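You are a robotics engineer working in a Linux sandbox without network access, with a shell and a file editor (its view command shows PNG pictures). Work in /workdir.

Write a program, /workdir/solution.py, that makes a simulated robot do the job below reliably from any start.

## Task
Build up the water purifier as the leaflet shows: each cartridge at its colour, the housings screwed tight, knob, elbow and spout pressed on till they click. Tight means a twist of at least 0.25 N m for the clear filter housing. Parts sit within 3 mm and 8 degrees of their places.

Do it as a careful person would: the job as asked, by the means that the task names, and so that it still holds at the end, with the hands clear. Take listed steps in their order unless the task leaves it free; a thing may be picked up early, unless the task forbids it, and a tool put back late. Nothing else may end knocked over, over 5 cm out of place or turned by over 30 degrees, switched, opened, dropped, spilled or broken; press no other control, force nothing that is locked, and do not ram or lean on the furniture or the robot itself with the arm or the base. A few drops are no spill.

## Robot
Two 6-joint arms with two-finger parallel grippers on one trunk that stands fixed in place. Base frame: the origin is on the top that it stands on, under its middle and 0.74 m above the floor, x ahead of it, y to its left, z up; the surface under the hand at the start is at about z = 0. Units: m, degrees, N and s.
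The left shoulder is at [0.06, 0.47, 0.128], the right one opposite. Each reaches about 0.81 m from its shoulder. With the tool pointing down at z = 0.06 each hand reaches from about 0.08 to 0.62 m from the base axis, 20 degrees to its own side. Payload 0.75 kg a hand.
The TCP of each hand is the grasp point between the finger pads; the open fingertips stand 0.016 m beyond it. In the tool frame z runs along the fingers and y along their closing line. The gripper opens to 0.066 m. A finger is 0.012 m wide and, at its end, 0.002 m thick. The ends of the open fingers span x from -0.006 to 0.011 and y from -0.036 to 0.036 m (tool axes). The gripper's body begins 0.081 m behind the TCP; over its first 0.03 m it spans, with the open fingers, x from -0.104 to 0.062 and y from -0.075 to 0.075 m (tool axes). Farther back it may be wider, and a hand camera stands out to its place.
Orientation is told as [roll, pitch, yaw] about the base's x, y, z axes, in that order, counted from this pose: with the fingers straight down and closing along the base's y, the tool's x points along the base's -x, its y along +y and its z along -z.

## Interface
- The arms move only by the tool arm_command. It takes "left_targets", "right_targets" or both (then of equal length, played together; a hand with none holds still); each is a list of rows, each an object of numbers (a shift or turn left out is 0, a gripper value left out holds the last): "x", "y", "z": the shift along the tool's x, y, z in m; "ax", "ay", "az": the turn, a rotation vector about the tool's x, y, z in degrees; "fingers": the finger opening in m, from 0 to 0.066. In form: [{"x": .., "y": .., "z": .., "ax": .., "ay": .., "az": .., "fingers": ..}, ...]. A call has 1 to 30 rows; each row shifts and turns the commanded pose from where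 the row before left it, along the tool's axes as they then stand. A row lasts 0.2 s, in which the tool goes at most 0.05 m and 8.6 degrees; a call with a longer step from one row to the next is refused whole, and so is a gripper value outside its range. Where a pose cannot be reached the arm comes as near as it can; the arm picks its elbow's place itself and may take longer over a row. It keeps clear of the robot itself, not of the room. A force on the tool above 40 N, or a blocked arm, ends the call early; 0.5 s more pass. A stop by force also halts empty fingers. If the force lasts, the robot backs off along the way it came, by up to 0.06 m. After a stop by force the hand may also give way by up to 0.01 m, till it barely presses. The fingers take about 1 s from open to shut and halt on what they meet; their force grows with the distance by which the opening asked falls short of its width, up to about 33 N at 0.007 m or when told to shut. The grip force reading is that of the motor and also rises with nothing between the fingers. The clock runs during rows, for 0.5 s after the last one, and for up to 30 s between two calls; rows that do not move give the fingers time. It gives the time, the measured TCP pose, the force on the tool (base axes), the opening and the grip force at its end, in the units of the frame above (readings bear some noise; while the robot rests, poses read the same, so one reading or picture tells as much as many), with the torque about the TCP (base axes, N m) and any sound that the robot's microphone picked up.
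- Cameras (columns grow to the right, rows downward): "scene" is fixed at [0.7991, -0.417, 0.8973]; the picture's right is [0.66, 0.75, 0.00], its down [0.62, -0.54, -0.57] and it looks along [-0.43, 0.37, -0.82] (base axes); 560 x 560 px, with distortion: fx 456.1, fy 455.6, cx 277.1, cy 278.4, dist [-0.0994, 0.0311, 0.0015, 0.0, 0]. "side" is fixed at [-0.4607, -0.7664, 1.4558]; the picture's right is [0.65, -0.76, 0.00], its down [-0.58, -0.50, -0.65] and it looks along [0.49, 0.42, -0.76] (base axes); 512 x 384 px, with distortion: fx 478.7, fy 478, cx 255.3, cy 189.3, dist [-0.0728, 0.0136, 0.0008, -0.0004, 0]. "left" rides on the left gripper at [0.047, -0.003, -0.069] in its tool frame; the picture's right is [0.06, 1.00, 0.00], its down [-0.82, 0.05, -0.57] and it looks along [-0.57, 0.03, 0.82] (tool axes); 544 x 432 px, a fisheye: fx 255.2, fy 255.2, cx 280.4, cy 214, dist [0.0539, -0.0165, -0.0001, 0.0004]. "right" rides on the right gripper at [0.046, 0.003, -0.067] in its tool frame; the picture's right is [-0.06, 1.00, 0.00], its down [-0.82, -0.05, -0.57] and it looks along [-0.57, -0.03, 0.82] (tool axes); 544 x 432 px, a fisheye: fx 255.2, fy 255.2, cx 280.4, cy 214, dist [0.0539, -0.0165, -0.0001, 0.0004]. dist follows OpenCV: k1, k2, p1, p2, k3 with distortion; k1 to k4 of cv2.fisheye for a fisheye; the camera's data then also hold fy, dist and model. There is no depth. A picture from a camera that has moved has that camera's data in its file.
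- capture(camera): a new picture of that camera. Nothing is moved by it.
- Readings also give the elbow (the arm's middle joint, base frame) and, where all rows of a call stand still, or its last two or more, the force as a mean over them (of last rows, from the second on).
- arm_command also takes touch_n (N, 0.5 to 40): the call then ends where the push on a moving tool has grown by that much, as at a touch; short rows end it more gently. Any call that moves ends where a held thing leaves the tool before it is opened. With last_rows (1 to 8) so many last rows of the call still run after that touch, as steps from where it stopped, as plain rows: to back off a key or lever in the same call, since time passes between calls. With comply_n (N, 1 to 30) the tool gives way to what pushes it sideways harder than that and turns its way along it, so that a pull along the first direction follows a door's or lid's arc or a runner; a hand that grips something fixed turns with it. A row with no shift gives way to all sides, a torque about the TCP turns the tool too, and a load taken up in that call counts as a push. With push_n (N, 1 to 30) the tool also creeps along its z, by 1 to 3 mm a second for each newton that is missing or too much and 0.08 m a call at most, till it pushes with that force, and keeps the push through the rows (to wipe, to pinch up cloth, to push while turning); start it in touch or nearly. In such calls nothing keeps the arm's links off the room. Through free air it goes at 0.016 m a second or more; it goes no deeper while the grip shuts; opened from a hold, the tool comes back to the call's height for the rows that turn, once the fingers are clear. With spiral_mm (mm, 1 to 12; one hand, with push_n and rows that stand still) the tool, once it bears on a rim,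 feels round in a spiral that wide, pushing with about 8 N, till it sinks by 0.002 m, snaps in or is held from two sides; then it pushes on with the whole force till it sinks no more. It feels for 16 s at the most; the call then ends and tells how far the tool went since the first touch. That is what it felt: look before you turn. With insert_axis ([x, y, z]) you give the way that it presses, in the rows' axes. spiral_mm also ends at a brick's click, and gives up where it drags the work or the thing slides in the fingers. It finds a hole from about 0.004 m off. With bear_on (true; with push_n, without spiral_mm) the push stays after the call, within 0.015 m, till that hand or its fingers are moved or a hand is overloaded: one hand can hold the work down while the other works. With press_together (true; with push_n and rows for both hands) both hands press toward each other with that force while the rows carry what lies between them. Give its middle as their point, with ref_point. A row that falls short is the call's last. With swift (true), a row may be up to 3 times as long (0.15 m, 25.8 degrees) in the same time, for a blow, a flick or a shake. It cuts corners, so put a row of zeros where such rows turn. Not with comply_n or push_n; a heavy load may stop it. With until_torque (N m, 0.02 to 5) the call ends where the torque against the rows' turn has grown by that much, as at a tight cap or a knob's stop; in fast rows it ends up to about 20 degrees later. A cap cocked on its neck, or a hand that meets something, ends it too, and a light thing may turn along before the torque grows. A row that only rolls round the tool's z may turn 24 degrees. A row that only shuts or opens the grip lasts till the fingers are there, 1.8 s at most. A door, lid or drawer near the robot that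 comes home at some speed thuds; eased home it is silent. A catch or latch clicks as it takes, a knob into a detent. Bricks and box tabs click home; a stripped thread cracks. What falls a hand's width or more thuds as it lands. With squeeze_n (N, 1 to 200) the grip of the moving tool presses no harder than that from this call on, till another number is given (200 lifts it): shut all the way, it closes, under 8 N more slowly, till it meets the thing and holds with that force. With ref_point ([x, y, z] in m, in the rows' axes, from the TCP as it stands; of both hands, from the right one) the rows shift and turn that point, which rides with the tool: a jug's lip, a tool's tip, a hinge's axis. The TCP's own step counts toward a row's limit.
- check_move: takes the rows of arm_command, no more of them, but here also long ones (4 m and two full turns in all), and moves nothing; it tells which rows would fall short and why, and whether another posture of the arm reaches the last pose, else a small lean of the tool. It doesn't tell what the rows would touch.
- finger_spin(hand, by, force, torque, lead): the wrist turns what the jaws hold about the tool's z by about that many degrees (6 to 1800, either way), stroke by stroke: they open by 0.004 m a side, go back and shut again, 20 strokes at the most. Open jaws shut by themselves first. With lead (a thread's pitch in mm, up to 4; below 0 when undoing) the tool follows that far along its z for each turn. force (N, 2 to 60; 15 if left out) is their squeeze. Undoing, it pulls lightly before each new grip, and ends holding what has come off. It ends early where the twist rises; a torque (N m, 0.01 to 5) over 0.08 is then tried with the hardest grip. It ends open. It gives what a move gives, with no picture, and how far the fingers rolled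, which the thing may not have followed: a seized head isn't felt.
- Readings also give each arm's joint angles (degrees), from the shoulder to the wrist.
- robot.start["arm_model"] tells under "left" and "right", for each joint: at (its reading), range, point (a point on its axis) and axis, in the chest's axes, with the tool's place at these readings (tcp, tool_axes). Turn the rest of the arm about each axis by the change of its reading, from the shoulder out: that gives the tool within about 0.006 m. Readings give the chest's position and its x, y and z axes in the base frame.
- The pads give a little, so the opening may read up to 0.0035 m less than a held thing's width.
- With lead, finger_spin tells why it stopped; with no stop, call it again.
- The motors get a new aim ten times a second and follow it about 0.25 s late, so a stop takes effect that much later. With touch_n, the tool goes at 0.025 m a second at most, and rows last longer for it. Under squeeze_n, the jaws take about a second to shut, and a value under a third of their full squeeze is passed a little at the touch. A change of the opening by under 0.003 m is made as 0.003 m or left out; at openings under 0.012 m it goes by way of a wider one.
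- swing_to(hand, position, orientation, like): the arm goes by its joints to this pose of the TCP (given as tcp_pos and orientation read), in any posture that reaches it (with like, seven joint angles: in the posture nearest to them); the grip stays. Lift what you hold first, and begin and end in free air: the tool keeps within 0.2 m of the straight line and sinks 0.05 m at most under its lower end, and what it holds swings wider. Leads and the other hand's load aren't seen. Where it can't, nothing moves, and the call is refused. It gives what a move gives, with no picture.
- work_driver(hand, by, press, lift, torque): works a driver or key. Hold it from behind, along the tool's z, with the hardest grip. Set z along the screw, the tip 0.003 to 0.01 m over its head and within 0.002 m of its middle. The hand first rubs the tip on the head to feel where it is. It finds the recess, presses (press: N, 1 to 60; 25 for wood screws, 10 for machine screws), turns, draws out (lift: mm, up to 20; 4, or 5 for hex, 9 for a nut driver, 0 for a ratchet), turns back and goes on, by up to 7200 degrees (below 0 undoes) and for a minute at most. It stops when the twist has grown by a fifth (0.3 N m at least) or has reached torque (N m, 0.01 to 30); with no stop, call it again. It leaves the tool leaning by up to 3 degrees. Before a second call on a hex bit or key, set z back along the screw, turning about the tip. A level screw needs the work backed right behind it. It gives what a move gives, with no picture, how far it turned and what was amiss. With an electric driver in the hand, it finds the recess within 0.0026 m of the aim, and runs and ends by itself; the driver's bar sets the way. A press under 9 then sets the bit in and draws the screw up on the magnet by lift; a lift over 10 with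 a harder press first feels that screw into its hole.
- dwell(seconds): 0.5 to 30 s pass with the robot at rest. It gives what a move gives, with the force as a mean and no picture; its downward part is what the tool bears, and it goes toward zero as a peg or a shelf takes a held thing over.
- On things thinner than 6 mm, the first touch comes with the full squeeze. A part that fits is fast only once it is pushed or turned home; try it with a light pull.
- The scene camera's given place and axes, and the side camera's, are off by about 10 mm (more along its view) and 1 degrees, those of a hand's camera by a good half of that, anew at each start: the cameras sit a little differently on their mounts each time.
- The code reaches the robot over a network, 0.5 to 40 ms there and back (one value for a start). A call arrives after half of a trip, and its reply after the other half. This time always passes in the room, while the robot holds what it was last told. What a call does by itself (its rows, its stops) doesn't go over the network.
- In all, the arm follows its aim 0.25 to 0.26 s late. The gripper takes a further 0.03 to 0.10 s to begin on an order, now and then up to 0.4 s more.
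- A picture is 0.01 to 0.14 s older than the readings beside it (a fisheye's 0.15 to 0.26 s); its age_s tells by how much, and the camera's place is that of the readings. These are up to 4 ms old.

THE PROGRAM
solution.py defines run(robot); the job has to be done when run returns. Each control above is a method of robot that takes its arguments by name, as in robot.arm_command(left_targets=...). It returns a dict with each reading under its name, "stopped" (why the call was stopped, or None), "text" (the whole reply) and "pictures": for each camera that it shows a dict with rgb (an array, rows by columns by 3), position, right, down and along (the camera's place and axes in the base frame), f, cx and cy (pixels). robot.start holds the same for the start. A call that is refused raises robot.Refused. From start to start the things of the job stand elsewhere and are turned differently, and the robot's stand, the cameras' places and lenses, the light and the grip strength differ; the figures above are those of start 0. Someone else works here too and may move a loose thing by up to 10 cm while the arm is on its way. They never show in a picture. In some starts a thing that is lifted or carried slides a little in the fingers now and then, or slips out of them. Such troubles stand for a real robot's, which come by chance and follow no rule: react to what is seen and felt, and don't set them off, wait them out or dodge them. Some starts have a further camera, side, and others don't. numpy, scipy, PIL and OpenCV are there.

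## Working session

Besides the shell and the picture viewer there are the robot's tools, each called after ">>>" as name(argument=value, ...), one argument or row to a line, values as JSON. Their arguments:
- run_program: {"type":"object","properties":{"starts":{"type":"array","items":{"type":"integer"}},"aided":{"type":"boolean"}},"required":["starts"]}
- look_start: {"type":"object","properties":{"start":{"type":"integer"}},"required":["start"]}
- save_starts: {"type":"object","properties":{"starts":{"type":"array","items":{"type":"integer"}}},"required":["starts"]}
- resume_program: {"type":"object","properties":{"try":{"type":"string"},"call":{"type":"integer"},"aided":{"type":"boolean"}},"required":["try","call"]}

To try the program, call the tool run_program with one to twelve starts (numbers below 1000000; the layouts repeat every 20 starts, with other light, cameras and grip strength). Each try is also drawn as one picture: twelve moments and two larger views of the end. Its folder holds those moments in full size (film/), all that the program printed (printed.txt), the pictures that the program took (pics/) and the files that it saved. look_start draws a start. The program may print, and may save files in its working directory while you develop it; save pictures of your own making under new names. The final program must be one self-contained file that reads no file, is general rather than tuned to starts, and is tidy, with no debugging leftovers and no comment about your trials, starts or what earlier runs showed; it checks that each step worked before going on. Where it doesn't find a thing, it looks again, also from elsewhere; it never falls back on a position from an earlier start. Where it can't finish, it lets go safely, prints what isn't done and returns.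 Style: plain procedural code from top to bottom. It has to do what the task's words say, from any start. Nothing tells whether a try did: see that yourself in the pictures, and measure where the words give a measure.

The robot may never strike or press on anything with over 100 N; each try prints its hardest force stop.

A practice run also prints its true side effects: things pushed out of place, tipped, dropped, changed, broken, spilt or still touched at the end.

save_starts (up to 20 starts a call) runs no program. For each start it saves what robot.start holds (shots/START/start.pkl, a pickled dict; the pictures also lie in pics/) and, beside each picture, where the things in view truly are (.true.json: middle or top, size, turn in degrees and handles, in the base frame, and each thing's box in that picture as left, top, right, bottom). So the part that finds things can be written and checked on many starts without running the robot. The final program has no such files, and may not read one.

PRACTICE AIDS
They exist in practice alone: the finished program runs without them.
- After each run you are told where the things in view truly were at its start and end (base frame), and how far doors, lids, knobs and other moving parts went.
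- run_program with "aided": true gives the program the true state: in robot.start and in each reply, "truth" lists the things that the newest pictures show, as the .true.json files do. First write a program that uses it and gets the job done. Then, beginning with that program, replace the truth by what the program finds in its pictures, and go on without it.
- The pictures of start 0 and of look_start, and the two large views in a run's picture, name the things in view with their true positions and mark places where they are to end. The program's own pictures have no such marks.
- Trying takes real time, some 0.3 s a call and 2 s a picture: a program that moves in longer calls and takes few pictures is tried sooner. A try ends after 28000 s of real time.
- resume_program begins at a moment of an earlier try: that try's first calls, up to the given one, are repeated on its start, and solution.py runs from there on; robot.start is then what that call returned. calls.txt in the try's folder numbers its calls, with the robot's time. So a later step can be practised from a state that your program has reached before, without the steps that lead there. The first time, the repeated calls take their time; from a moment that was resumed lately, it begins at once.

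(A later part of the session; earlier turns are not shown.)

```bash
cd /workdir && cat src/e_room.py
```

```text
# ---------------------------------------------------------------- keeping clear

def box_points(*ranges):
    grid = np.stack(np.meshgrid(*(np.linspace(low, high, int((high - low) / 0.014) + 2) for low, high in ranges)), -1).reshape(-1, 3)
    return grid[np.any((grid == grid.min(0)) | (grid == grid.max(0)), 1)]


# Points on the gripper's rail, its camera, the block opposite and the wrist.
HAND_BODY = np.concatenate([box_points((-0.035, 0.028), (-0.075, 0.075), (-0.105, -0.081)),
                            box_points((0.035, 0.062), (-0.01, 0.01), (-0.095, -0.072)),
                            box_points((-0.104, -0.06), (-0.025, 0.025), (-0.135, -0.081)),
                            *(circle(0.042, 13) + depth * UP for depth in np.arange(-0.12, -0.25, -0.02))])
FIXTURES = [upright(0, 0.8, 0.045, None)] + [upright(0, top, radius, None, *SHOULDER[hand][:2])
                                             for hand in HANDS for top, radius in ((0.025, FOOT_RADIUS), (0.15, 0.075))]
FLAT_RING = [upright(-RING_WALL, RING_WALL, RING_RADIUS + RING_WALL, None)]
RACK = [((-0.032, y, -0.005), (0.032, y, -0.005), 0.003, None) for y in (-0.009, 0.009)]
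CRUISE = 0.17    # nothing on the table but the leaflet is as high


@functools.lru_cache(None)
def finger_points(gap):
    return np.array([(x, side * y, z) for z in (FINGERTIP, 0.011, 0.004, -0.006, -0.02, -0.035, -0.05, -0.065)
                     for xs, ys in [finger_section(z, gap)] for x in np.linspace(*xs, 3) for y in ys for side in (-1, 1)])


def hand_points(hand):
    """Points on the hand and on what it holds, in the tool's frame."""
    points = [HAND_BODY, finger_points(round(finger_gap(hand), 3))]
    if hand in world["held"]:
        load = world["held"][hand]
        points += [carry(load["in_hand"], end + circle(radius, 9)) for *ends, radius, _ in SHAPES[load["kind"]] for end in ends]
    return np.concatenate(points)


def obstacles(without=None):
    groups = [solids(FIXTURES, np.eye(4)), solids(shape_of("base"), world["base"])]
    for thing in world["things"]:
        if thing is not without:
            groups.append(solids(FLAT_RING if thing["kind"] == "ring" else SHAPES[thing["kind"]], thing["pose"]))
        if thing.get("racked"):
            groups.append(solids(RACK, thing["pose"]))
    return joined(groups)


def clearance(points, group):
    """How far the points keep from the solids, the base's slab and the leaflet, up to 0.04 m."""
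    near = distances(points[::11], group).min(0) < 0.06
    apart = distances(points, {key: values[near] for key, values in group.items()}).min(initial=0.04)
    over_slab = length(np.maximum(np.abs(carry(invert(world["base"]), points)) - SLAB, 0)).min()
    return min(apart, over_slab, leaflet_distance(points).min() - 0.004)


# ---------------------------------------------------------------- travelling

def nearest_hand(point):
    return min(HANDS, key=lambda hand: length(point - SHOULDER[hand]))


def aloft(hand, q, level):
    """The joint angles after the hand has risen above the level: straight up while it can, then from the shoulder."""
    points = hand_points(hand)
    for _ in range(60):
        pose = pose_at(hand, q)
        if carry(pose, points)[:, 2].min() >= level:
            break
        higher = easy_joints(hand, shifted(pose, 0.005 * UP))
        q = higher if higher is not None and np.abs(higher - q).max() < 10 else q - [0, 1, 0, 0, 0, 0]
    return q


def way_is_free(hand, start, end, level, group):
    clouds = [carry(pose_at(hand, q), hand_points(hand)) for q in np.linspace(start, end, int(np.abs(end - start).max() / 5) + 2)]
    gaps = [clearance(cloud, group) for cloud in clouds]
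    least = min(0.025, gaps[0] - 0.2 * abs(gaps[0]), 0.8 * gaps[-1])
    return min(cloud[:, 2].min() for cloud in clouds) > level and min(gaps) >= least


def travel(hand, goal):
    """Goes to a pose in free air, if it is far then over everything on the table."""
    start, end, group = joints(hand), joints_for(hand, goal), obstacles()
    if end is None:
        raise Trouble(f"the {hand} hand does not reach there")
    low = min(carry(pose, hand_points(hand))[:, 2].min() for pose in (tool(hand), goal))
    if length(tool(hand)[:3, 3] - goal[:3, 3]) < 0.15 and way_is_free(hand, start, end, low - 0.012, group):
        return swing(hand, end)
    for level, detour in itertools.product(CRUISE + np.array([0.005, 0.04, 0.08]), ([], [parking(hand)])):
        stops = [aloft(hand, start, level), *detour, aloft(hand, end, level)]
        if all(way_is_free(hand, a, b, CRUISE - 0.01, group) for a, b in zip(stops, stops[1:])):
            break
    else:
        raise Trouble(f"there is no free way for the {hand} hand")
    for before, q in zip([start, *stops], [*stops, end]):
        if np.abs(q - before).max() > 0.5:
            swing(hand, q)


def overhead(hand, turn, reach, height, tilt=0):
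    """A pose over the table, so far from the shoulder and turned so far toward the other arm."""
    point = SHOULDER[hand] * [1, 1, 0] + about_z(turn if hand == "right" else -turn) @ [reach, 0, height]
    return frame(point, leaning(hand, point, tilt))


def parking(hand):
    return joints_for(hand, overhead(hand, 15, 0.25, 0.28))


def park(hand):
    if np.abs(joints(hand) - parking(hand)).max() > 3:
        travel(hand, pose_at(hand, parking(hand)))


def give_way_to(hand):
    """Parks the other hand."""
    park(HANDS[1 - HANDS.index(hand)])


def rise(hand, height):
    start = joints(hand)
    lowest = carry(tool(hand), hand_points(hand))[:, 2].min()
    glide({hand: pose_at(hand, aloft(hand, start, lowest + height))}, 0.012)


# ---------------------------------------------------------------- looking around

# Poses for a look over the whole table, and other ones for a second look.
ROUNDS = [[(-5, 0.24, 0.28, 0), (-3, 0.38, 0.28, -5), (20, 0.41, 0.28, -5), (20, 0.30, 0.28, 0), (22, 0.23, 0.26, -22),
           (45, 0.26, 0.28, -8), (42, 0.42, 0.28, -3), (62, 0.43, 0.28, 0), (78, 0.32, 0.28, 0)],
          [(-25, 0.3, 0.25, -8), (-10, 0.45, 0.23, -12), (5, 0.22, 0.24, -22), (10, 0.34, 0.21, -8), (30, 0.44, 0.22, -10),
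           (35, 0.33, 0.21, -8), (50, 0.22, 0.24, -22), (52, 0.48, 0.21, -3), (72, 0.42, 0.22, -10)]]
SEARCHES = 3    # for each part


def survey(number):
    views = []
    for hand in HANDS:
        give_way_to(hand)
        grip(WIDE_OPEN, hand)
        for place in ROUNDS[number % len(ROUNDS)]:
            travel(hand, overhead(hand, *place))
            views.append(look(hand))
    return views


def viewpoints(hand, point, near, far, lowest):
    """Joint angles at which the camera has a free look at the point from such a distance."""
    chance, group, found = np.random.default_rng(len(world["decoys"])), obstacles(), []
    for _ in range(700):
        axes = leaning(hand, point, *chance.uniform([-35, -180, -70], [45, 180, 70]))
        sight = unit(np.array([-0.15, chance.uniform(-0.3, 0.3), 1])) * chance.uniform(near, far)
        pose = frame(point - axes @ (sight + world["mount"][hand][:3, 3]), axes)
        q = easy_joints(hand, pose)
        if q is not None and q[4] > 25 and abs(q[3]) < 70:
            points = carry(pose, hand_points(hand))
            if points[:, 2].min() > lowest and clearance(points, group) > 0.025:
                found.append(q)
    if not found:
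        raise Trouble(f"the {hand} hand has no way to look there")
    return np.array(found)


def calibrate_on_base(count):
    """Each hand looks at the base from postures that differ as much as may be."""
    world["stands"].append(world["base"])
    views = []
    for hand in HANDS:
        give_way_to(hand)
        postures = viewpoints(hand, carry(world["base"], [0, 0, 0.04]), 0.2, 0.33, CRUISE + 0.01)
        weighed, chosen = postures * [3, 2, 2, 1.5, 1.5, 0.35], [int(np.argmax(postures[:, 5]))]
        while len(chosen) < count:
            chosen.append(int(np.argmax(np.min(length(weighed[:, None] - weighed[chosen]), 1))))
        for q in sorted(postures[chosen], key=lambda q: q[5]):
            travel(hand, pose_at(hand, q))
            views.append(look(hand))
            sight_base(views[-1])
    calibrate(count / 2)
    return views


def close_views(point, top, others):
    """Two close looks at a point from different sides."""
    hand = nearest_hand(point)
    give_way_to(hand)
    postures, views = viewpoints(hand, point, 0.16, 0.25, max(0.1, top + 0.03)), []
    eyes = np.array([(pose_at(hand, q) @ world["mount"][hand])[:3, 3] for q in postures])
    sights = unit(eyes - point)
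    costs = 12 * length(eyes - point) + 3 * (1 - sights[:, 2]) + 3 * np.isfinite(ray_hits(point + 0.005 * UP, sights, others).min(1))
    for _ in range(2):
        best = np.argmin(costs + length((postures - joints(hand)) * [1, 1, 1, 1, 1, 0.5]) / 120)
        travel(hand, pose_at(hand, postures[best]))
        views.append(look(hand))
        costs += 4 * ramp(sights @ sights[best], 0.8, 0.95)
    return views


def label_colours(views, middle):
    """The colour of a label on the base's front, from each view that shows it."""
    points, colours = middle + np.mgrid[-0.025:0.0251:0.001, 0:1, -0.004:0.0041:0.001].reshape(3, -1).T @ world["base"][:3, :3].T, []
    for view in views:
        pixels = project(view["lens"], eye_pose(view), points[None])
        facing = angle_between(eye_pose(view)[:3, 3] - middle, -world["base"][:3, 1]) < 66
        if facing and in_sight(view, middle) and sample(view["field"], pixels).min() > 0.99:
            colours.append(np.median(sample(balanced(view), pixels)[0], 0))
    return colours


def read_labels(views):
    """The cartridges' colours in the order of the bosses, or None. A label that the views do not show is looked at."""
    colours = []
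    for middle in carry(world["base"], [(x, -SLAB[1], 0.017) for x, _ in BOSSES]):
        if len(label_colours(views, middle)) < 2:
            hand = nearest_hand(middle - 0.2 * world["base"][:3, 1])
            give_way_to(hand)
            poses = [pose_at(hand, q) for q in viewpoints(hand, middle, 0.18, 0.3, 0.1)]
            travel(hand, max(poses, key=lambda pose: unit(middle - (pose @ world["mount"][hand])[:3, 3]) @ world["base"][:3, 1]))
            views = views + [look(hand)]
        if not label_colours(views, middle):
            return None
        colours.append(np.median(label_colours(views, middle), 0))
    red, green, blue = np.transpose(colours)
    names = {np.argmax((red - blue) / (red + blue + 20)): "orange", np.argmin(red): "black", np.argmax(blue): "white"}
    return [names[number] for number in range(3)] if len(names) == 3 else None


def extent(thing):
    """The heights of a thing's lowest and highest points."""
    own = solids(SHAPES[thing["kind"]], thing["pose"])
    ends = np.stack([own["start"][:, 2], own["start"][:, 2] + own["axis"][:, 2] * own["length"]])
    bulge = own["radius"] * length(own["axis"][:, :2])
    return (ends - bulge).min(), (ends + bulge).max()


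def rack_bearing(views, pose):
    """The direction of the bars under a ring, or None if there are none."""
    cells = np.dstack([*np.mgrid[-0.015:0.0151:0.001, -0.015:0.0151:0.001], np.full((31, 31), -0.003)]) + pose[:3, 3]
    along_x, along_y = np.gradient(np.mean([sample(contrast_map(view, "green"), project(view["lens"], eye_pose(view), cells))
                                            for view in views], 0))
    stripes = np.mean((along_x + 1j * along_y) ** 2)
    return np.degrees(np.angle(stripes)) / 2 + 90 if abs(stripes) > 15 else None


def note_clutter(sheet, thing):
    """Notes what else is near a thing: empty holders, spots on the trays that are not bare and, above all, their rims."""
    cells, wood = np.dstack([sheet["cells"], np.full(sheet["cells"].shape[:2], RIM_TOP)]), layer(sheet, "wood", RIM_TOP)[1]
    weights = (wood < 0.5) * ((layer(sheet, "plain", RIM_TOP)[1] < 0.3) + 2 * (cv2.dilate(wood, np.ones((5, 5))) > 0.5))
    cells = np.repeat(cells.reshape(-1, 3), weights.ravel(), 0)
    outside = np.min([distances(cells + height * UP, solids_of([thing])).min(1) for height in (0, 0.008)], 0) > 0.004
    world["clutter"] = cells[outside & (length(cells - centre_of(thing)) < 0.08)]
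    for holder in candidates(sheet, "holder", 1, all_but(None)):
        if holder["share"] > 0.75 and holder["merit"] > 0.35 and not overlaps("holder", holder["pose"], all_but(None)):
            world["things"].append(holder)


def examine(thing):
    """Finds out from near by how a thing lies. It may have been moved since it was seen."""
    kind, others = thing["kind"], all_but(thing)
    for _ in range(3):
        centre = centre_of(thing)
        views = close_views(centre, extent(thing)[1], others)
        sheet = chart(views, area_around(centre, 0.14))
        found = [{"pose": thing["pose"], "merit": 0.6, "odds": 1}]
        found += in_ports(views, kind, others) if length(centre - world["base"][:3, 3]) < 0.2 else []
        for floor in {TRAY_TOP, *floors_under(centre)}:
            found += sorted(candidates(sheet, kind, 1, others, floor), key=lambda option: -option["merit"])[:4]
        spread = [0.004, 0.004, 0.004, wobble(kind), wobble(kind), 8]
        found = [{**option, **fit(kind, option["pose"], views, spread, (5, 3, 2, 2), others)} for option in found]
        best = max(found, key=lambda option: option["share"] ** 3 * (option["merit"] * option["odds"]) ** 0.3
                   * min(1, option["support"] / 40) / (1 + length(option["pivot"] - centre) / 0.3))
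        best = fit_turned(kind, best["pose"], views, spread, (4, 3, 2, 2), others) if kind not in ROUND else best
        if best["share"] < LEAST_SHARE.get(kind, 0.6):
            break
        thing.update(pose=best["pose"], share=best["share"])
        if length(best["pivot"] - centre) < 0.04:
            note_clutter(sheet, thing)
            bars = rack_bearing(views, thing["pose"]) if kind == "ring" else None
            thing["racked"] = bars is not None
            if thing["racked"]:
                thing["pose"] = thing["pose"] @ flat_pose(0, 0, bars - bearing(thing["pose"][:, 0]))
            return True
    return False


def locate(kind):
    """A loose thing of this kind, examined; one on the base comes first. Where none is known, the table is searched again.

    A thing that has often failed may be something else, so it must be found anew."""
    while True:
        known = [thing for thing in world["things"] if thing["kind"] == kind]
        if known:
            thing = max(known, key=lambda thing: (floors_under(centre_of(thing))[0], -thing.get("failures", 0), thing["merit"]))
            if (thing.get("failures", 0) < 3 or world["searches"] == SEARCHES) and examine(thing):
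                return thing
            forget(thing)
            world["decoys"].append((kind, centre_of(thing)))
        elif world["searches"] < SEARCHES:
            world["searches"] += 1
            search(survey(world["searches"]))
        else:
            raise Trouble("it is not to be found")


def forget(thing):
    world["things"] = [other for other in world["things"] if other is not thing]
```

```bash
cd /workdir && cat src/f_plan.py src/g_base.py
```

```text
# ---------------------------------------------------------------- planning grasps

def fan(point, width, angles, closing=(0, 0, 0), depth=0.006, cost=0.0, rolls=(0, 180)):
    """Grasps of a point with the fingers slanted by these angles about their closing line; a low camera is preferred."""
    slants = [spin(closing) @ about_y(-angle) @ about_z(roll) @ FINGERS_DOWN for angle in angles for roll in rolls]
    return [{"pose": frame(point - axes @ (0.003, 0, depth), axes), "point": np.array(point, float), "width": width,
             "cost": cost + 0.5 * max(0, axes[2, 0])} for axes in slants]


ALONG_X, ALONG_Z = (0, 0, 90), (90, 0, 0)    # turns that bring the closing line from a thing's y to its other axes
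SIDEWAYS = (-135, -120, -105, -90, -75, -60, -45, 45, 60, 75, 90, 105, 120, 135)
GRASPS = {
    "ring": fan((0, -RING_RADIUS, 0), 0.0044, (-20, 0, 20), depth=0.012) + fan((0, -RING_RADIUS, 0), 0.0044, (0,), depth=0.0145, cost=1),
    "stopper": fan((0, 0, 0.0135), 0.032, range(0, 181, 15), depth=0.008)
    + fan((0, 0, 0.012), 0.032, range(30, 151, 15), depth=0.0135, cost=1.5),
    "housing": fan((0, 0, 0.082), 0.056, range(0, 76, 15)) + fan((0, 0, 0.06), 0.056, range(45, 151, 15), cost=0.2),
    "knob": fan((0, 0, 0.015), 0.028, range(0, 136, 15)) + fan((0, 0, 0.015), 0.028, (0, 15), depth=0.012, cost=1),
    "elbow": fan((0, 0, 0.027), 0.018, range(-120, 121, 15), ALONG_X)
    + fan((0, -0.021, 0.027), 0.0126, SIDEWAYS, ALONG_Z, depth=0.011, cost=1)
    + fan((0, 0, 0.018), 0.036, SIDEWAYS, ALONG_Z, depth=0.011, cost=0.8)
    + fan((0, 0, 0.006), 0.0096, SIDEWAYS, depth=0.011, cost=1.5)
    + fan((0, -0.012, 0.027), 0.0415, range(-120, 121, 15), depth=0.01, cost=0.3)
    + fan((0, -0.012, 0.027), 0.0415, range(-75, 76, 15), depth=0.0135, cost=0.8),
    "spout": fan((0, 0, 0.06), 0.009, range(-60, 61, 15), ALONG_X, rolls=[180])
    + fan((0, 0, 0.06), 0.009, range(-60, 61, 15), ALONG_X, cost=1.5, rolls=[0])
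    + fan((0, 0, 0.09), 0.009, range(-45, 46, 15), ALONG_X, cost=2)
    + fan((0, 0, 0.055), 0.009, range(-105, 106, 15), depth=0.012, cost=0.8),
    **{colour: fan((0, 0, 0.062), 0.038, range(0, 76, 15)) + fan((0, 0, 0.048), 0.038, range(45, 106, 15), cost=0.2)
       for colour in CARTRIDGES},
}
STOP_COST = 3.0


def turns_of(pose, step=15):
    return [pose @ flat_pose(0, 0, angle) for angle in range(0, 360, step)]


def equal_poses(kind, pose):
    """A round thing is the same however it is turned about its axis."""
    if kind not in ROUND:
        return [pose]
    across = np.cross(UP, pose[:3, 2])
    level = bearing(across @ pose[:3, :3]) - 90 if length(across) > 0.15 else 0
    return turns_of(pose @ flat_pose(0, 0, level))


def posture_cost(hand, pose, lift):
    """How awkward a pose of the tool is for the arm, which must also reach above it."""
    tilt = np.degrees(np.arccos(np.clip(-pose[2, 2], -1, 1)))
    q = easy_joints(hand, pose) if tilt < 72 and abs(pose[2, 1]) < 0.45 else None
    if q is None or easy_joints(hand, shifted(pose, lift * UP)) is None:
        return np.inf
    return (tilt / 60) ** 2 + (q[3] / 110) ** 2 + (q[5] / 260) ** 2 + ramp(q[4], 30, 14) + 0.5 * ramp(q[2], 45, 27)


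def crowding_cost(pose, gap, lift, group, floor=TRAY_TOP, own=None):
    """How near the hand comes to anything on its way straight down to a pose, and what its fingers may catch on there."""
    fingers = carry(pose, finger_points(round(gap, 3)))
    points = np.concatenate([carry(pose, HAND_BODY), fingers])
    if points[:len(HAND_BODY), 2].min() < floor + 0.012 or fingers[:, 2].min() < floor - 0.002:
        return np.inf
    points = np.concatenate([points, fingers + 0.012 * UP, points + lift / 2 * UP, points + lift * UP])
    free = clearance(points, group)
    if free < 0.0005 or (own is not None and distances(points, own).min() < 0.002):
        return np.inf
    x, y, z = carry(invert(pose), np.vstack([world["clutter"], *world["bumps"]])).T
    snags = np.sum((np.abs(x - 0.004) < 0.009) & (np.abs(y) < gap / 2 + 0.006) & (z < FINGERTIP + 0.003))
    return 0.005 / (free + 0.001) + max(0, floor + 0.003 - fingers[:, 2].min()) / 0.002 + 0.07 * snags


def easiest(hand, poses, gap, lift, group, floor=TRAY_TOP, owns=None):
    """The cost and the number of the best among poses of the tool."""
    best = np.inf, 0
    for cost, number in sorted((posture_cost(hand, pose, lift), number) for number, pose in enumerate(poses)):
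        if cost + 0.2 >= best[0]:
            break
        best = min(best, (cost + crowding_cost(poses[number], gap, lift, group, floor, owns and owns[number]), number))
    return best


def opening_for(grasp):
    return min(WIDE_OPEN, grasp["width"] + (0.016 if grasp["width"] > 0.006 else 0.01))


def holds(kind, place, group):
    """Adds to a place what each grasp of each hand costs there, and the thing's pose for it."""
    table = np.full((len(HANDS), len(GRASPS[kind]), 2), np.inf)
    owns, first = [solids(SHAPES[kind], pose) for pose in place["poses"]], place["poses"][0]
    top = extent({"kind": kind, "pose": first})[1]
    for (side, hand), (number, grasp) in itertools.product(enumerate(HANDS), enumerate(GRASPS[kind])):
        if length(first[:2, 3] - SHOULDER[hand][:2]) < 0.76:
            lift = max(place["entry"], top - carry(first, grasp["point"])[2]) + 0.025
            table[side, number] = easiest(hand, [pose @ grasp["pose"] for pose in place["poses"]], opening_for(grasp),
                                          lift, group, place.get("floor", TRAY_TOP), owns)
    return {**place, "costs": table[..., 0] + [grasp["cost"] / 2 for grasp in GRASPS[kind]], "choices": table[..., 1]}


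def free_spots(group):
    """For each hand, and for both, a place on the table that is bare and far from other things."""
    sheet, spots = world["sheet"], []
    bare = cv2.erode(layer(sheet, "plain", 0.002)[0], cv2.getStructuringElement(cv2.MORPH_ELLIPSE, (37, 37)))[::5, ::5].ravel()
    floors = TRAY_TOP * (layer(sheet, "wood", 0)[0][::5, ::5].ravel() < 0.5)
    cells = np.column_stack([sheet["cells"][::5, ::5].reshape(-1, 2), np.full(len(bare), 0.02)])
    over_slab = length(np.maximum(np.abs(carry(invert(world["base"]), cells)) - SLAB, 0))
    space = np.minimum.reduce([distances(cells, group).min(1), over_slab, leaflet_distance(cells)])
    for wish in (0.36, 0.34), (0.36, -0.34), (0.4, 0):
        score = np.minimum(space, 0.1) + 0.1 * np.minimum(bare, 0.7) - 0.35 * length(cells[:, :2] - wish) - (space < 0.04)
        spots.append(np.append(cells[np.argmax(score), :2], floors[np.argmax(score)]))
    return spots


def stopping_places(kind, group):
    """Where a thing can be put down between two grasps."""
    places = []
    for spot, (axes, height, _, _) in itertools.product(free_spots(group), RESTING[kind]):
        for yaw in range(0, 360, 30 if axes[2, 2] < 0.5 else 360):
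            pose = frame(spot + height * UP, about_z(yaw) @ axes)
            pose = shifted(pose, -(pose[:3, :3] @ middle_of(kind)) * [1, 1, 0])
            places.append({"poses": equal_poses(kind, pose), "entry": 0.01, "floor": spot[2]})
    return places + [{"poses": [world["base"] @ flat_pose(*port, yaw, PLUG_SEAT + 0.003)], "entry": 0.013, "on_base": True}
                     for port in PORTS.get(kind, ()) for yaw in range(0, 360, 30)]


def floor_of(thing):
    return float(np.clip(extent(thing)[0] + 0.001, 0, TRAY_TOP))


def rough_hold(thing):
    """Any way to get the fingers around a thing's middle, however it may then sit between them."""
    group, own, centre, options = obstacles(thing), solids_of([thing]), centre_of(thing), []
    tips, lift = np.array([0.004, 0, FINGERTIP - 0.004]), extent(thing)[1] - centre[2] + 0.025
    for hand, tilt, closing, roll in itertools.product(HANDS, range(0, 61, 15), range(0, 360, 15), (0, 180)):
        axes = about_z(closing) @ about_y(-tilt) @ about_z(roll) @ FINGERS_DOWN
        middles, bulge = own["start"] + own["axis"] * own["length"][:, None] / 2, own["axis"] @ axes[:, 1]
        reach = np.abs(bulge) * own["length"] / 2 + np.sqrt(np.maximum(1 - bulge ** 2, 0)) * own["radius"]
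        low, high = np.min((middles - centre) @ axes[:, 1] - reach), np.max((middles - centre) @ axes[:, 1] + reach)
        point = centre + (low + high) / 2 * axes[:, 1]
        pose = frame(point - axes @ tips, axes)
        grasp = {"pose": invert(thing["pose"]) @ pose, "point": carry(invert(thing["pose"]), point), "width": high - low, "rough": True}
        cost = easiest(hand, [pose], opening_for(grasp), lift, group, floor_of(thing), [own])[0] + ramp(high - low, 0.04, 0.06)
        options.append({"hand": hand, "grasp": grasp, "before": thing["pose"], "after": None, "final": False, "cost": cost})
    best = min(options, key=lambda option: option["cost"])
    if not np.isfinite(best["cost"]):
        raise Trouble("no hand can take it as it lies")
    return best


def plan(thing, goal):
    """The first leg of the cheapest way to bring a thing to its goal: hand, grasp, the thing's pose before and after.

    Where there is no such way, the leg only gets the thing out of where it lies."""
    kind, group = thing["kind"], obstacles(thing)
    start = holds(kind, {"poses": equal_poses(kind, thing["pose"]), "entry": 0.015, "floor": floor_of(thing)}, group)
    places = [holds(kind, goal, group)]
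    if np.min(start["costs"] + places[0]["costs"]) > STOP_COST + 1:
        places += [holds(kind, place, group) for place in stopping_places(kind, group)]
    costs = np.array([place["costs"] for place in places])
    legs, to_go = np.min(costs[:, None] + costs, axis=(2, 3)), np.array([0] + [np.inf] * (len(places) - 1))
    for _ in range(2):
        to_go[1:] = STOP_COST + np.min(legs + to_go, 1)[1:]
    totals = start["costs"] + costs + to_go[:, None, None]
    if not np.isfinite(totals.min()):
        return rough_hold(thing)
    where, side, number = np.unravel_index(np.argmin(totals), totals.shape)
    before, after = (place["poses"][int(place["choices"][side, number])] for place in (start, places[where]))
    leg = {"hand": HANDS[side], "grasp": GRASPS[kind][number], "before": before, "after": after, "final": where == 0,
           "entry": places[where]["entry"], "cost": totals.min()}
    return {**leg, "seat": invert(world["base"]) @ after} if "on_base" in places[where] else leg


# ---------------------------------------------------------------- bringing the base within reach

def refit_base(view, others=None):
    """Fits the base anew to this view. Where little of it shows, it is taken to stand where it stood."""
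    found = fit("base", world["base"], [view], [0.002, 0.002, 0.001, 0.3, 0.3, 1], (8, 5, 3, 2, 2), others)
    if found["share"] < 0.55 and found["shown"] < 70:
        return {"pose": world["base"], "support": 0}
    if found["share"] < 0.55:
        guess = slid_into_place(view, "base", world["base"], 40)
        found = fit("base", guess, [view], [0.005, 0.005, 0.001, 0.3, 0.3, 3], (10, 8, 5, 3, 2, 2), others)
    if found["share"] < 0.55:
        raise Trouble("the base is not where it was")
    moved = base_apart(world["base"], found["pose"]) > 0.0025
    if moved:
        found = fit("base", levelled(found["pose"]), [view], [0.003, 0.003, 0.001, 0.3, 0.3, 1.5], (4, 3, 2, 2), others)
    if moved or found["support"] > 80:
        world["base"] = levelled(found["pose"])
    return found


def seek_base():
    """Looks where the base should be, and over the whole table if it is not there."""
    hand, middle = nearest_hand(world["base"][:3, 3]), carry(world["base"], [0, 0, 0.04])
    give_way_to(hand)
    postures = viewpoints(hand, middle, 0.25, 0.35, CRUISE + 0.01)
    costs = [length(q - joints(hand)) / 100 - 3 * unit(pose_at(hand, q)[:3, 3] - middle)[2] for q in postures]
    travel(hand, pose_at(hand, postures[np.argmin(costs)]))
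    try:
        refit_base(look(hand))
    except Trouble:
        world["base"] = find_base_anywhere()[0]


def find_base_anywhere():
    views = []
    for number in range(len(ROUNDS)):
        views += survey(number)
        world.setdefault("white", {hand: colour_cast([view for view in views if view["hand"] == hand]) for hand in HANDS})
        found = find_base(views)
        if found is not None:
            return found, views
    raise Trouble("the base is not to be found")


def choose_places():
    """Where the base has room to turn, and where both hands can work on it, its front toward the parts that go there."""
    sheet = world["sheet"]
    cells = np.dstack([sheet["cells"], np.zeros(sheet["cells"].shape[:2])])[::2, ::2].reshape(-1, 3)
    own = np.all(np.abs(carry(invert(world["base"]), cells)) < SLAB + 0.012, 1)
    taken = cells[(layer(sheet, "wood", 0)[1][::2, ::2].ravel() < 0.5) & ~own & (np.abs(cells[:, 1]) < 0.28)]
    fronts = [centre_of(thing)[1] for thing in world["things"] if thing["kind"] in ("housing", "knob", "elbow", "spout")]
    front, back, facing = ("left", "right", 180) if sum(fronts) > 0 else ("right", "left", 0)

    def awkwardness(pose):
        bosses, ports = carry(pose, [(*at, 0) for at in BOSSES])[:, :2], carry(pose, [(*at, 0) for at in (INLET, OUTLET)])[:, :2]
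        from_front, from_back = (length(bosses - SHOULDER[hand][:2]) for hand in (front, back))
        beyond = [np.minimum(from_front, from_back).max() - 0.53, 2 * (0.165 - length(bosses).min()), (from_front.max() - 0.57) / 2,
                  (from_back.max() - 0.56) / 2, (length(ports - SHOULDER[front][:2]).max() - 0.53) / 2]
        covered = np.sum(np.all(np.abs(carry(invert(pose), taken)) < SLAB + 0.008, 1))
        return 100 * np.maximum(beyond, 0).sum() + covered / 80 + abs(pose[1, 0]) + abs(pose[1, 3])

    work = min((flat_pose(x, y, facing + yaw) for x in np.arange(0.23, 0.305, 0.01) for y in np.arange(-0.1, 0.105, 0.01)
                for yaw in range(-15, 16, 5)), key=awkwardness)
    turning = min((np.array([x, y, 0]) for x in np.arange(0.22, 0.345, 0.01) for y in np.arange(-0.1, 0.105, 0.005)),
                  key=lambda spot: np.sum(length(taken - spot) < length(SLAB[:2]) + 0.004) / 500 + length(spot - work[:3, 3]))
    return turning, work


def base_apart(pose, other):
    """About how far the end bosses are from one pose of the base to another."""
    return length(pose[:2, 3] - other[:2, 3]) + 0.09 * np.radians(abs(wrap(bearing(pose[:, 0]) - bearing(other[:, 0]))))


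def base_path(turning, work):
    corners = [world["base"], work]
    if angle_between(world["base"][:3, 0], work[:3, 0]) > 25:
        corners[1:1] = frame(turning, world["base"][:3, :3]), frame(turning, work[:3, :3])
    return [corners[0]] + [blend(a, b, share) for a, b in zip(corners, corners[1:])
                           for share in np.linspace(0, 1, int(base_apart(a, b) / 0.02) + 2)[1:]]


def boss_holds(hand, path):
    """Ways to hold a boss, each with how many poses of the path the arm can follow and what that costs."""
    group, found = obstacles(), []
    for boss, closing, grasp in itertools.product(BOSSES, range(0, 360, 15), fan((0, 0, 0.0385), 0.0466, (15, 30, 45), depth=0.012)):
        hold, costs, roll = flat_pose(*boss, closing) @ grasp["pose"], [], None
        for pose in path:
            cost = posture_cost(hand, pose @ hold, 0.025 if costs else 0.07)
            q = joints_for(hand, pose @ hold)
            if cost > 2.2 or (costs and abs(q[5] - roll) > 90) or clearance(carry(pose @ hold, HAND_BODY), group) < 0.015:
                break
            costs, roll = costs + [cost], q[5]
        if len(costs) > 1:
            found.append({"hold": hold, "boss": boss, "count": len(costs), "cost": np.mean(costs) + grasp["cost"] + 2 * (boss[0] == 0)})
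    return found


def plan_drag(path):
    """A hold for each hand, and the part of the path along which they can take the base."""
    pairs = [pair for pair in itertools.product(*(boss_holds(hand, path) for hand in HANDS)) if pair[0]["boss"] != pair[1]["boss"]]
    for pair in sorted(pairs, key=lambda pair: sum(way["cost"] for way in pair) - 0.5 * min(way["count"] for way in pair)):
        left, right = (carry(way["hold"], HAND_BODY[::3]) for way in pair)
        count = min(way["count"] for way in pair)
        uncrossed = all(carry(pose, left.mean(0))[1] > carry(pose, right.mean(0))[1] for pose in path[:count])
        if uncrossed and length(left[:, None] - right).min() > 0.035:
            return {hand: way["hold"] for hand, way in zip(HANDS, pair)}, path[1:count]
    raise Trouble("the hands cannot take hold of the base")


def homeward(hand, pose, distance, height):
    """The pose, raised and shifted toward where the hand parks."""
    way = (pose_at(hand, parking(hand)) - pose)[:3, 3] * [1, 1, 0]
    return shifted(pose, distance * unit(way) + height * UP)


def drag(holding, path):
    """Both hands take a boss, bear part of the base's weight and slide it along the path."""
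    grip(WIDE_OPEN, *HANDS)
    for hand in HANDS:
        above = shifted(world["base"] @ holding[hand], 0.07 * UP)
        aside = homeward(hand, above, 0.08, 0.06)
        travel(hand, aside if easy_joints(hand, aside) is not None else above)
    glide({hand: shifted(world["base"] @ holding[hand], 0.06 * UP) for hand in HANDS})
    refit_base(look(HANDS[0]))
    glide({hand: shifted(world["base"] @ holding[hand], 0.025 * UP) for hand in HANDS})
    glide({hand: world["base"] @ holding[hand] for hand in HANDS}, 0.01)
    for hand in HANDS:
        settle(hand, world["base"] @ holding[hand], tolerance=0.002, tries=2)
    grip(0, *HANDS)
    held = {hand: invert(world["base"]) @ tool(hand) for hand in HANDS}
    try:
        if any(abs(finger_gap(hand) - 0.0455) > 0.004 for hand in HANDS):
            raise Trouble("a hand has missed its boss")
        play({hand: [joints_for(hand, shifted(tool(hand), 0.02 * UP))] for hand in HANDS}, 0.005)
        for _ in range(2 * len(path) + 3):
            while len(path) > 1 and base_apart(world["base"], path[0]) < 0.028:
                path = path[1:]
            missing = base_apart(world["base"], path[0])
            if missing < 0.006:
                break
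            step = blend(world["base"], path[0], min(1, 0.04 / missing)) @ invert(world["base"])
            goals = {hand: step @ frame(tool(hand)[:3, 3], (world["base"] @ held[hand])[:3, :3]) for hand in HANDS}
            play({hand: [joints_near(hand, goals[hand], joints(hand)) + world["aim"][hand] - joints(hand)] for hand in HANDS}, 0.012)
            (left, right), (left_now, right_now) = (held[hand][:3, 3] for hand in HANDS), (tool(hand)[:3, 3] for hand in HANDS)
            axes = about_z(bearing(left_now - right_now) - bearing(left - right))
            world["base"] = levelled(frame((left_now + right_now - axes @ (left + right)) / 2, axes))
    finally:
        relax(*HANDS)
        grip(WIDE_OPEN, *HANDS)
        glide({hand: shifted(tool(hand), 0.05 * UP) for hand in HANDS})
        glide({hand: homeward(hand, tool(hand), 0.07, 0.04) for hand in HANDS})


def bring_base():
    turning, work = choose_places()
    for _ in range(7):
        if length(world["base"][:2, 3] - work[:2, 3]) < 0.011 and angle_between(world["base"][:3, 0], work[:3, 0]) < 5:
            return
        try:
            drag(*plan_drag(base_path(turning, work)))
        except Trouble as trouble:
            print("moving the base:", trouble)
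        seek_base()
```

```bash
cd /workdir && sed -n 1,300p src/h_job.py
```

```text
# ---------------------------------------------------------------- picking up and putting down

SPOTS = np.vstack([np.zeros(3), circle(0.0022, 7)[[0, 3, 1, 4, 2, 5]], circle(0.0038, 6, 30, 330)])

# How freely these things are fitted to a picture while they are held, and how far off (pixels) their edges are sought.
LEEWAY = {"ring": ([0.002, 0.001, 0.002, 5, 5, 3], (13, 8, 5, 3, 2)), "spout": ([0.0004, 0.0005, 0.001, 0.7, 1.2, 1], (4, 3, 2))}


def pick(thing, leg):
    hand, grasp, kind = leg["hand"], leg["grasp"], thing["kind"]
    give_way_to(hand)
    grip(opening_for(grasp), hand)
    hover = max(0.035, extent(thing)[1] - carry(leg["before"], grasp["point"])[2] + 0.025)
    travel(hand, shifted(leg["before"] @ grasp["pose"], hover * UP))
    found = fit(kind, leg["before"], [look(hand)], [0.002, 0.002, 0.0007, 1, 1, 2], (6, 4, 2, 2), all_but(thing))
    if found["share"] < 0.55 * thing["share"]:
        raise Trouble("it is no longer where it was seen")
    goal = found["pose"] @ grasp["pose"]
    glide({hand: shifted(goal, (hover - 0.012) * UP)})
    settle(hand, shifted(goal, (hover - 0.012) * UP), tolerance=0.0015, tries=2)
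    world["bumps"].append(carry(goal, finger_points(round(finger_gap(hand), 3))[:36]))
    glide({hand: goal}, 0.008)
    if tool(hand)[2, 3] - goal[2, 3] < 0.007:
        settle(hand, goal, tolerance=0.001, tries=3)
    if tool(hand)[2, 3] - goal[2, 3] > 0.003:
        raise Trouble("something is in the fingers' way")
    if kind == "ring" and not thing["racked"]:
        glide({hand: shifted(goal, -0.003 * UP)})
    in_hand = invert(tool(hand)) @ found["pose"]
    grip(0, hand)
    if "rough" in grasp:
        grasp["width"] = max(finger_gap(hand) + 0.0015, 0.005)
    closing, point = in_hand[:3, :3] @ grasp["pose"][:3, 1], carry(in_hand, grasp["point"])
    squaring = unit(np.cross(closing, [0, 1, 0])) * angle_between(closing, np.array([0, 1, 0]))
    world["held"][hand] = {"kind": kind, "grasp": grasp, "resting": True, "failures": thing.get("failures", 0),
                           "in_hand": nudged(in_hand, np.array([0, -point[1], 0, *squaring]), point)}
    forget(thing)
    check_hold(hand)
    world["bumps"].pop()
    rise(hand, 0.03)
    world["held"][hand]["resting"] = False
    world["heard"].clear()


def still_held(hand):
    width = world["held"][hand]["grasp"]["width"]
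    return -min(0.0045, 0.55 * width) < finger_gap(hand) - width < 0.0025


def check_hold(hand):
    if not still_held(hand):
        raise Trouble("it is not between the fingers as it should be")


def load_of(hand):
    load = world["held"][hand]
    return {"kind": load["kind"], "pose": tool(hand) @ load["in_hand"], "merit": 1.0, "failures": load["failures"]}


def refit_load(hand, view, bumped):
    """Sees how the held thing sits in the fingers now. It may have slid down, or swivelled where it was bumped.

    Where it does not show there, it is sought farther before and behind the middle of the pads."""
    load, pose, others = load_of(hand), tool(hand), all_but(None)
    kind, grasped = load["kind"], carry(load["pose"], world["held"][hand]["grasp"]["point"])
    spread, reaches = LEEWAY.get(kind, ([0.002, 0.0007, 0.002, 1, 3, 1], (13, 8, 5, 3, 2)))
    near = [np.array([0, 0, -slide, 0, 0, 0]) for slide in ([0] if kind == "ring" else [0, 0.005, 0.01])]
    near += [np.array([0, 0, 0, *swivel * pose[:3, 1]]) for swivel in (-5, 5, -10, 10) if bumped]
    far = [np.array([*aside * pose[:3, 0] - slide * UP, 0, 0, 0]) for aside in (-0.004, 0.004, -0.008, 0.008) for slide in (0, 0.005)]
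    for changes, least in (near, 0.5), (far, 0.65):
        found = [fit(kind, nudged(load["pose"], change, grasped), [view], spread, reaches, others, pose[:3, :3]) for change in changes]
        doubt = np.minimum(np.arange(len(found)), 1) * (0.15 if kind == "spout" and not bumped else 0.07)
        best = found[int(np.argmax([result["support"] / (result["shown"] + 3) for result in found] - doubt))]
        if best["share"] > least and best["support"] > 9:
            world["held"][hand]["in_hand"] = invert(pose) @ best["pose"]
            return


def foot_of(hand):
    """The held thing's origin, in the tool's frame."""
    return world["held"][hand]["in_hand"][:3, 3]


def line_up(leg, bumped=False):
    """Brings the held thing to just above its place, as the best view of the base shows that. Gives the tool's goal."""
    hand, load, place = leg["hand"], world["held"][leg["hand"]], leg["after"]
    sightings = []
    travel(hand, shifted(place @ invert(load["in_hand"]), (leg["entry"] + 0.022) * UP))
    for number in range(4):
        view = look(hand)
        check_hold(hand)
        refit_load(hand, view, bumped and number == 0)
        if "seat" in leg:
            sightings.append(refit_base(view, solids_of([load_of(hand)])))
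            place = max(reversed(sightings), key=lambda found: min(found["support"], 60))["pose"] @ leg["seat"]
        goal = place @ invert(load["in_hand"])
        above = shifted(goal, (leg["entry"] + 0.005) * UP)
        missing = length(carry(above, foot_of(hand)) - carry(tool(hand), foot_of(hand)))
        if missing > 0.003:
            glide({hand: above}, 0.008)
        settle(hand, above, foot_of(hand))
        if missing < 0.003 or "seat" not in leg:
            break
    return goal


def height_over(hand, goal):
    return (carry(tool(hand), foot_of(hand)) - carry(goal, foot_of(hand)))[2]


def sinks_to(hand, goal, height, pace=0.004):
    """Lowers the held thing to this height over its goal. Tells whether it came along."""
    glide({hand: shifted(goal, height * UP)}, pace)
    check_hold(hand)
    return height_over(hand, goal) < height + 0.0055


def feel_down(hand, goal, wanted):
    """Lowers the held thing in short steps, till it is under the wanted height or meets something. Gives its height."""
    height = height_over(hand, goal)
    for step in range(12):
        settle(hand, shifted(goal, (height - 0.0035) * UP), foot_of(hand), tries=1)
        before, height = height, height_over(hand, goal)
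        if height < wanted or (step and before - height < 0.001):
            break
    return height


def find_opening(hand, goal, entry, count):
    """Feels for the opening at several spots around the goal. Gives the goal under the spot where the thing went in, or None."""
    rim = entry + 0.002
    for aside in SPOTS[:count]:
        aim = shifted(goal, about_z(bearing(goal[:, 1]) - 90) @ aside)
        settle(hand, shifted(aim, (rim + 0.003) * UP), foot_of(hand), 0.0005)
        height = feel_down(hand, aim, entry - 0.0065)
        check_hold(hand)
        if height < entry - 0.0065:
            return aim
        rim = max(height, entry - 0.002)
        settle(hand, shifted(tool(hand), (rim + 0.004 - height) * UP), foot_of(hand), 0.001, 2)
    return None


def lower(leg):
    """Lowers the held thing into its place. Gives the tool's goal."""
    hand, entry = leg["hand"], leg["entry"]
    for number, count in enumerate((7, len(SPOTS), len(SPOTS))):
        goal = line_up(leg, number > 0)
        way_in = find_opening(hand, goal, entry, count) if entry > 0.012 else goal
        if way_in is not None and entry > 0.03:
            if sinks_to(hand, way_in, 0.007, 0.012):
                settle(hand, shifted(goal, 0.007 * UP), foot_of(hand))
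            way_in = goal if height_over(hand, goal) < 0.0125 else None
        if way_in is not None and sinks_to(hand, way_in, -0.001):
            world["held"][hand]["resting"] = True
            return way_in
        glide({hand: shifted(goal, (entry + 0.022) * UP)}, 0.008)
    raise Trouble("it does not go into its place")


def release(hand):
    """Opens the fingers and lifts them clear. Gives the thing as it should now lie."""
    thing, opening = load_of(hand), max(opening_for(world["held"][hand]["grasp"]) - 0.003, finger_gap(hand) + 0.007)
    del world["held"][hand]
    world["things"].append(thing)
    relax(hand)
    grip(opening, hand)
    rise(hand, max(0.03, extent(thing)[1] + 0.015 - carry(tool(hand), hand_points(hand))[:, 2].min()))
    return thing


def put_aside(hand):
    """Sets the held thing down on a bare spot, tilted as it is."""
    load, group = load_of(hand), obstacles()
    foot = np.append(centre_of(load)[:2], min(extent(load)[0], carry(tool(hand), hand_points(hand))[:, 2].min()))
    goals = [pose @ shifted(tool(hand), -foot) for spot in free_spots(group) for pose in turns_of(frame(spot + 0.002 * UP))]
    cost, number = easiest(hand, goals, finger_gap(hand) + 0.012, 0.03, group)
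    if not np.isfinite(cost):
        raise Trouble("there is no room to put it down")
    travel(hand, shifted(goals[number], 0.03 * UP))
    glide({hand: goals[number]}, 0.006)


def let_go(hand):
    """Leaves the hand empty and clear, whatever state it is in."""
    load = world["held"].get(hand)
    with contextlib.suppress(Trouble):
        if load and not load["resting"] and still_held(hand):
            rise(hand, 0.02)
            put_aside(hand)
    with contextlib.suppress(Trouble):
        if load:
            dropped = not load["resting"] and not still_held(hand)
            thing = release(hand)
            if dropped:
                thing["pose"] = shifted(thing["pose"], (floors_under(centre_of(thing))[-1] - extent(thing)[0]) * UP)
        else:
            relax(hand)
            if world["reply"][hand + "_finger_force"] > 10 and finger_gap(hand) > 0.002:
                grip(finger_gap(hand) + 0.012, hand)
            rise(hand, 0.04)


def fetch(thing, seats, entry):
    """Picks a thing up, so held that it can go to one of the seats; on the way it may be put down and taken anew."""
    for _ in range(4):
        thing["failures"] = thing.get("failures", 0) + 1
        leg = plan(thing, {"poses": [world["base"] @ seat for seat in seats], "entry": entry, "on_base": True})
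        pick(thing, leg)
        if leg["final"]:
            return leg
        if leg["after"] is None:
            put_aside(leg["hand"])
        else:
            lower(leg)
        release(leg["hand"]).update(failures=thing["failures"] - 1, merit=2.0)
        thing = locate(thing["kind"])
    raise Trouble("it cannot be taken the right way round")


# ---------------------------------------------------------------- fitting the parts

PITCH, THREAD, TIGHT = 0.003, 0.010, 0.42    # of a housing: pitch and length of its thread, and the twist at which it is left
STROKE, RUN_DOWN = 300, 750                  # degrees: one turn of the wrist, and how far a housing is turned fast
SNAPS = ("knob", "elbow", "spout")
LANDMARKS = (("housing", "blue"), ("knob", "black"))    # fitted parts that help to see where the base is
PUSHES, PUSHING_GAP = (7, 13, 18, 24, 30, 35), 0.006
ASTRIDE, ASTRIDE_GAP = tipped(LOOSE_LEAN) @ fan((0, 0, 0.05), 0.009, [-2], ALONG_X, rolls=[180])[0]["pose"], 0.026
OUTLET_PINCHES, OUTLET_GAP = fan((0, -0.021, 0.028), 0.0126, range(-45, 46, 15), ALONG_X, depth=0.011), 0.05

# How far over its seat a part comes to rest before it is pressed or screwed home, how long its way in is,
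# and how many of the pushes it gets while it is held.
OFFERS = {"ring": (0, 0.018, 0), "stopper": (0.0055, 0.004, 2), "housing": (THREAD, 0.097, 1), "knob": (0.001, 0.013, 1),
          "elbow": (0.001, 0.013, 0), "spout": (0.001, 0.013, 2), **dict.fromkeys(CARTRIDGES, (0, 0.0135, 0))}


def set_ring(ring, seat):
    """The ring is offered aslant, hooked behind the boss, drawn toward the fingers and let fall."""
    wall = np.array([0, -RING_RADIUS, 0])
    offer = frame(wall + [0, 0.003, BOSS_TOP + 0.0055 - seat[2, 3]], spin([-10, 0, 0])) @ frame(-wall)
    leg = fetch(ring, [pose @ offer for pose in turns_of(seat)], OFFERS["ring"][1])
    hand, goal = leg["hand"], line_up(leg)
    glide({hand: goal}, 0.004)
    settle(hand, goal, foot_of(hand), tries=2)
    world["held"][hand]["resting"] = True
    glide({hand: shifted(goal, -0.005 * leg["after"][:3, 1] * [1, 1, 0])}, 0.002)
    return hand, release(hand)


def clicked():
    return world["begun"] in SNAPS and any(word in sound for sound in world["heard"] for word in ("snap", "click"))


def press(hand, goal, point, forces, enough=lambda force, height: False):
    """Pushes down ever harder and steers against a drift aside, till it clicks or that is enough."""
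    aim = goal
    for force in forces:
        bear_down(hand, aim, point, force)
        off = carry(tool(hand), point) - carry(goal, point)
        aim = shifted(aim, -0.6 * off * [1, 1, 0])
        if clicked() or enough(force, off[2]):
            return


def set_part(thing, seat):
    """Sets a part into its place and presses it as far as the fingers' hold is good for."""
    kind = thing["kind"]
    height, entry, pushes = OFFERS[kind]
    offer = shifted(seat, height * UP)
    yaws = range(0, 360, 15) if kind in ROUND else (0, -12, 12, -24, 24) if kind == "elbow" else [0]
    leg = fetch(thing, [offer @ flat_pose(0, 0, yaw) for yaw in yaws], entry)
    hand, goal = leg["hand"], lower(leg)
    press(hand, goal, foot_of(hand), PUSHES[:pushes])
    thing = release(hand)
    thing["turned"] = 0
    return hand, thing


def turn_in(seat, thing):
    """By how many degrees a thing is turned from how it is to sit."""
    return bearing((invert(world["base"] @ seat) @ thing["pose"])[:, 0])


def square_up(elbow, seat):
    """Turns the elbow to the front while it is still loose: the fingers close lightly on its outlet, till it shows right."""
    hand, lead = nearest_hand(centre_of(elbow)), 0
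    for number in range(4):
        pinches = [seat @ flat_pose(0, 0, lead) @ grasp["pose"] for grasp in OUTLET_PINCHES]
        cost, choice = easiest(hand, [world["base"] @ pinch for pinch in pinches], OUTLET_GAP, 0.03, obstacles(elbow))
        if not np.isfinite(cost):
            raise Trouble("no hand reaches its outlet")
        give_way_to(hand)
        grip(OUTLET_GAP, hand)
        travel(hand, shifted(world["base"] @ pinches[choice], 0.035 * UP))
        goal = refit_base(look(hand), solids_of([elbow]))["pose"] @ pinches[choice]
        glide({hand: goal}, 0.008)
        settle(hand, goal)
        grip(0.012, hand)
```

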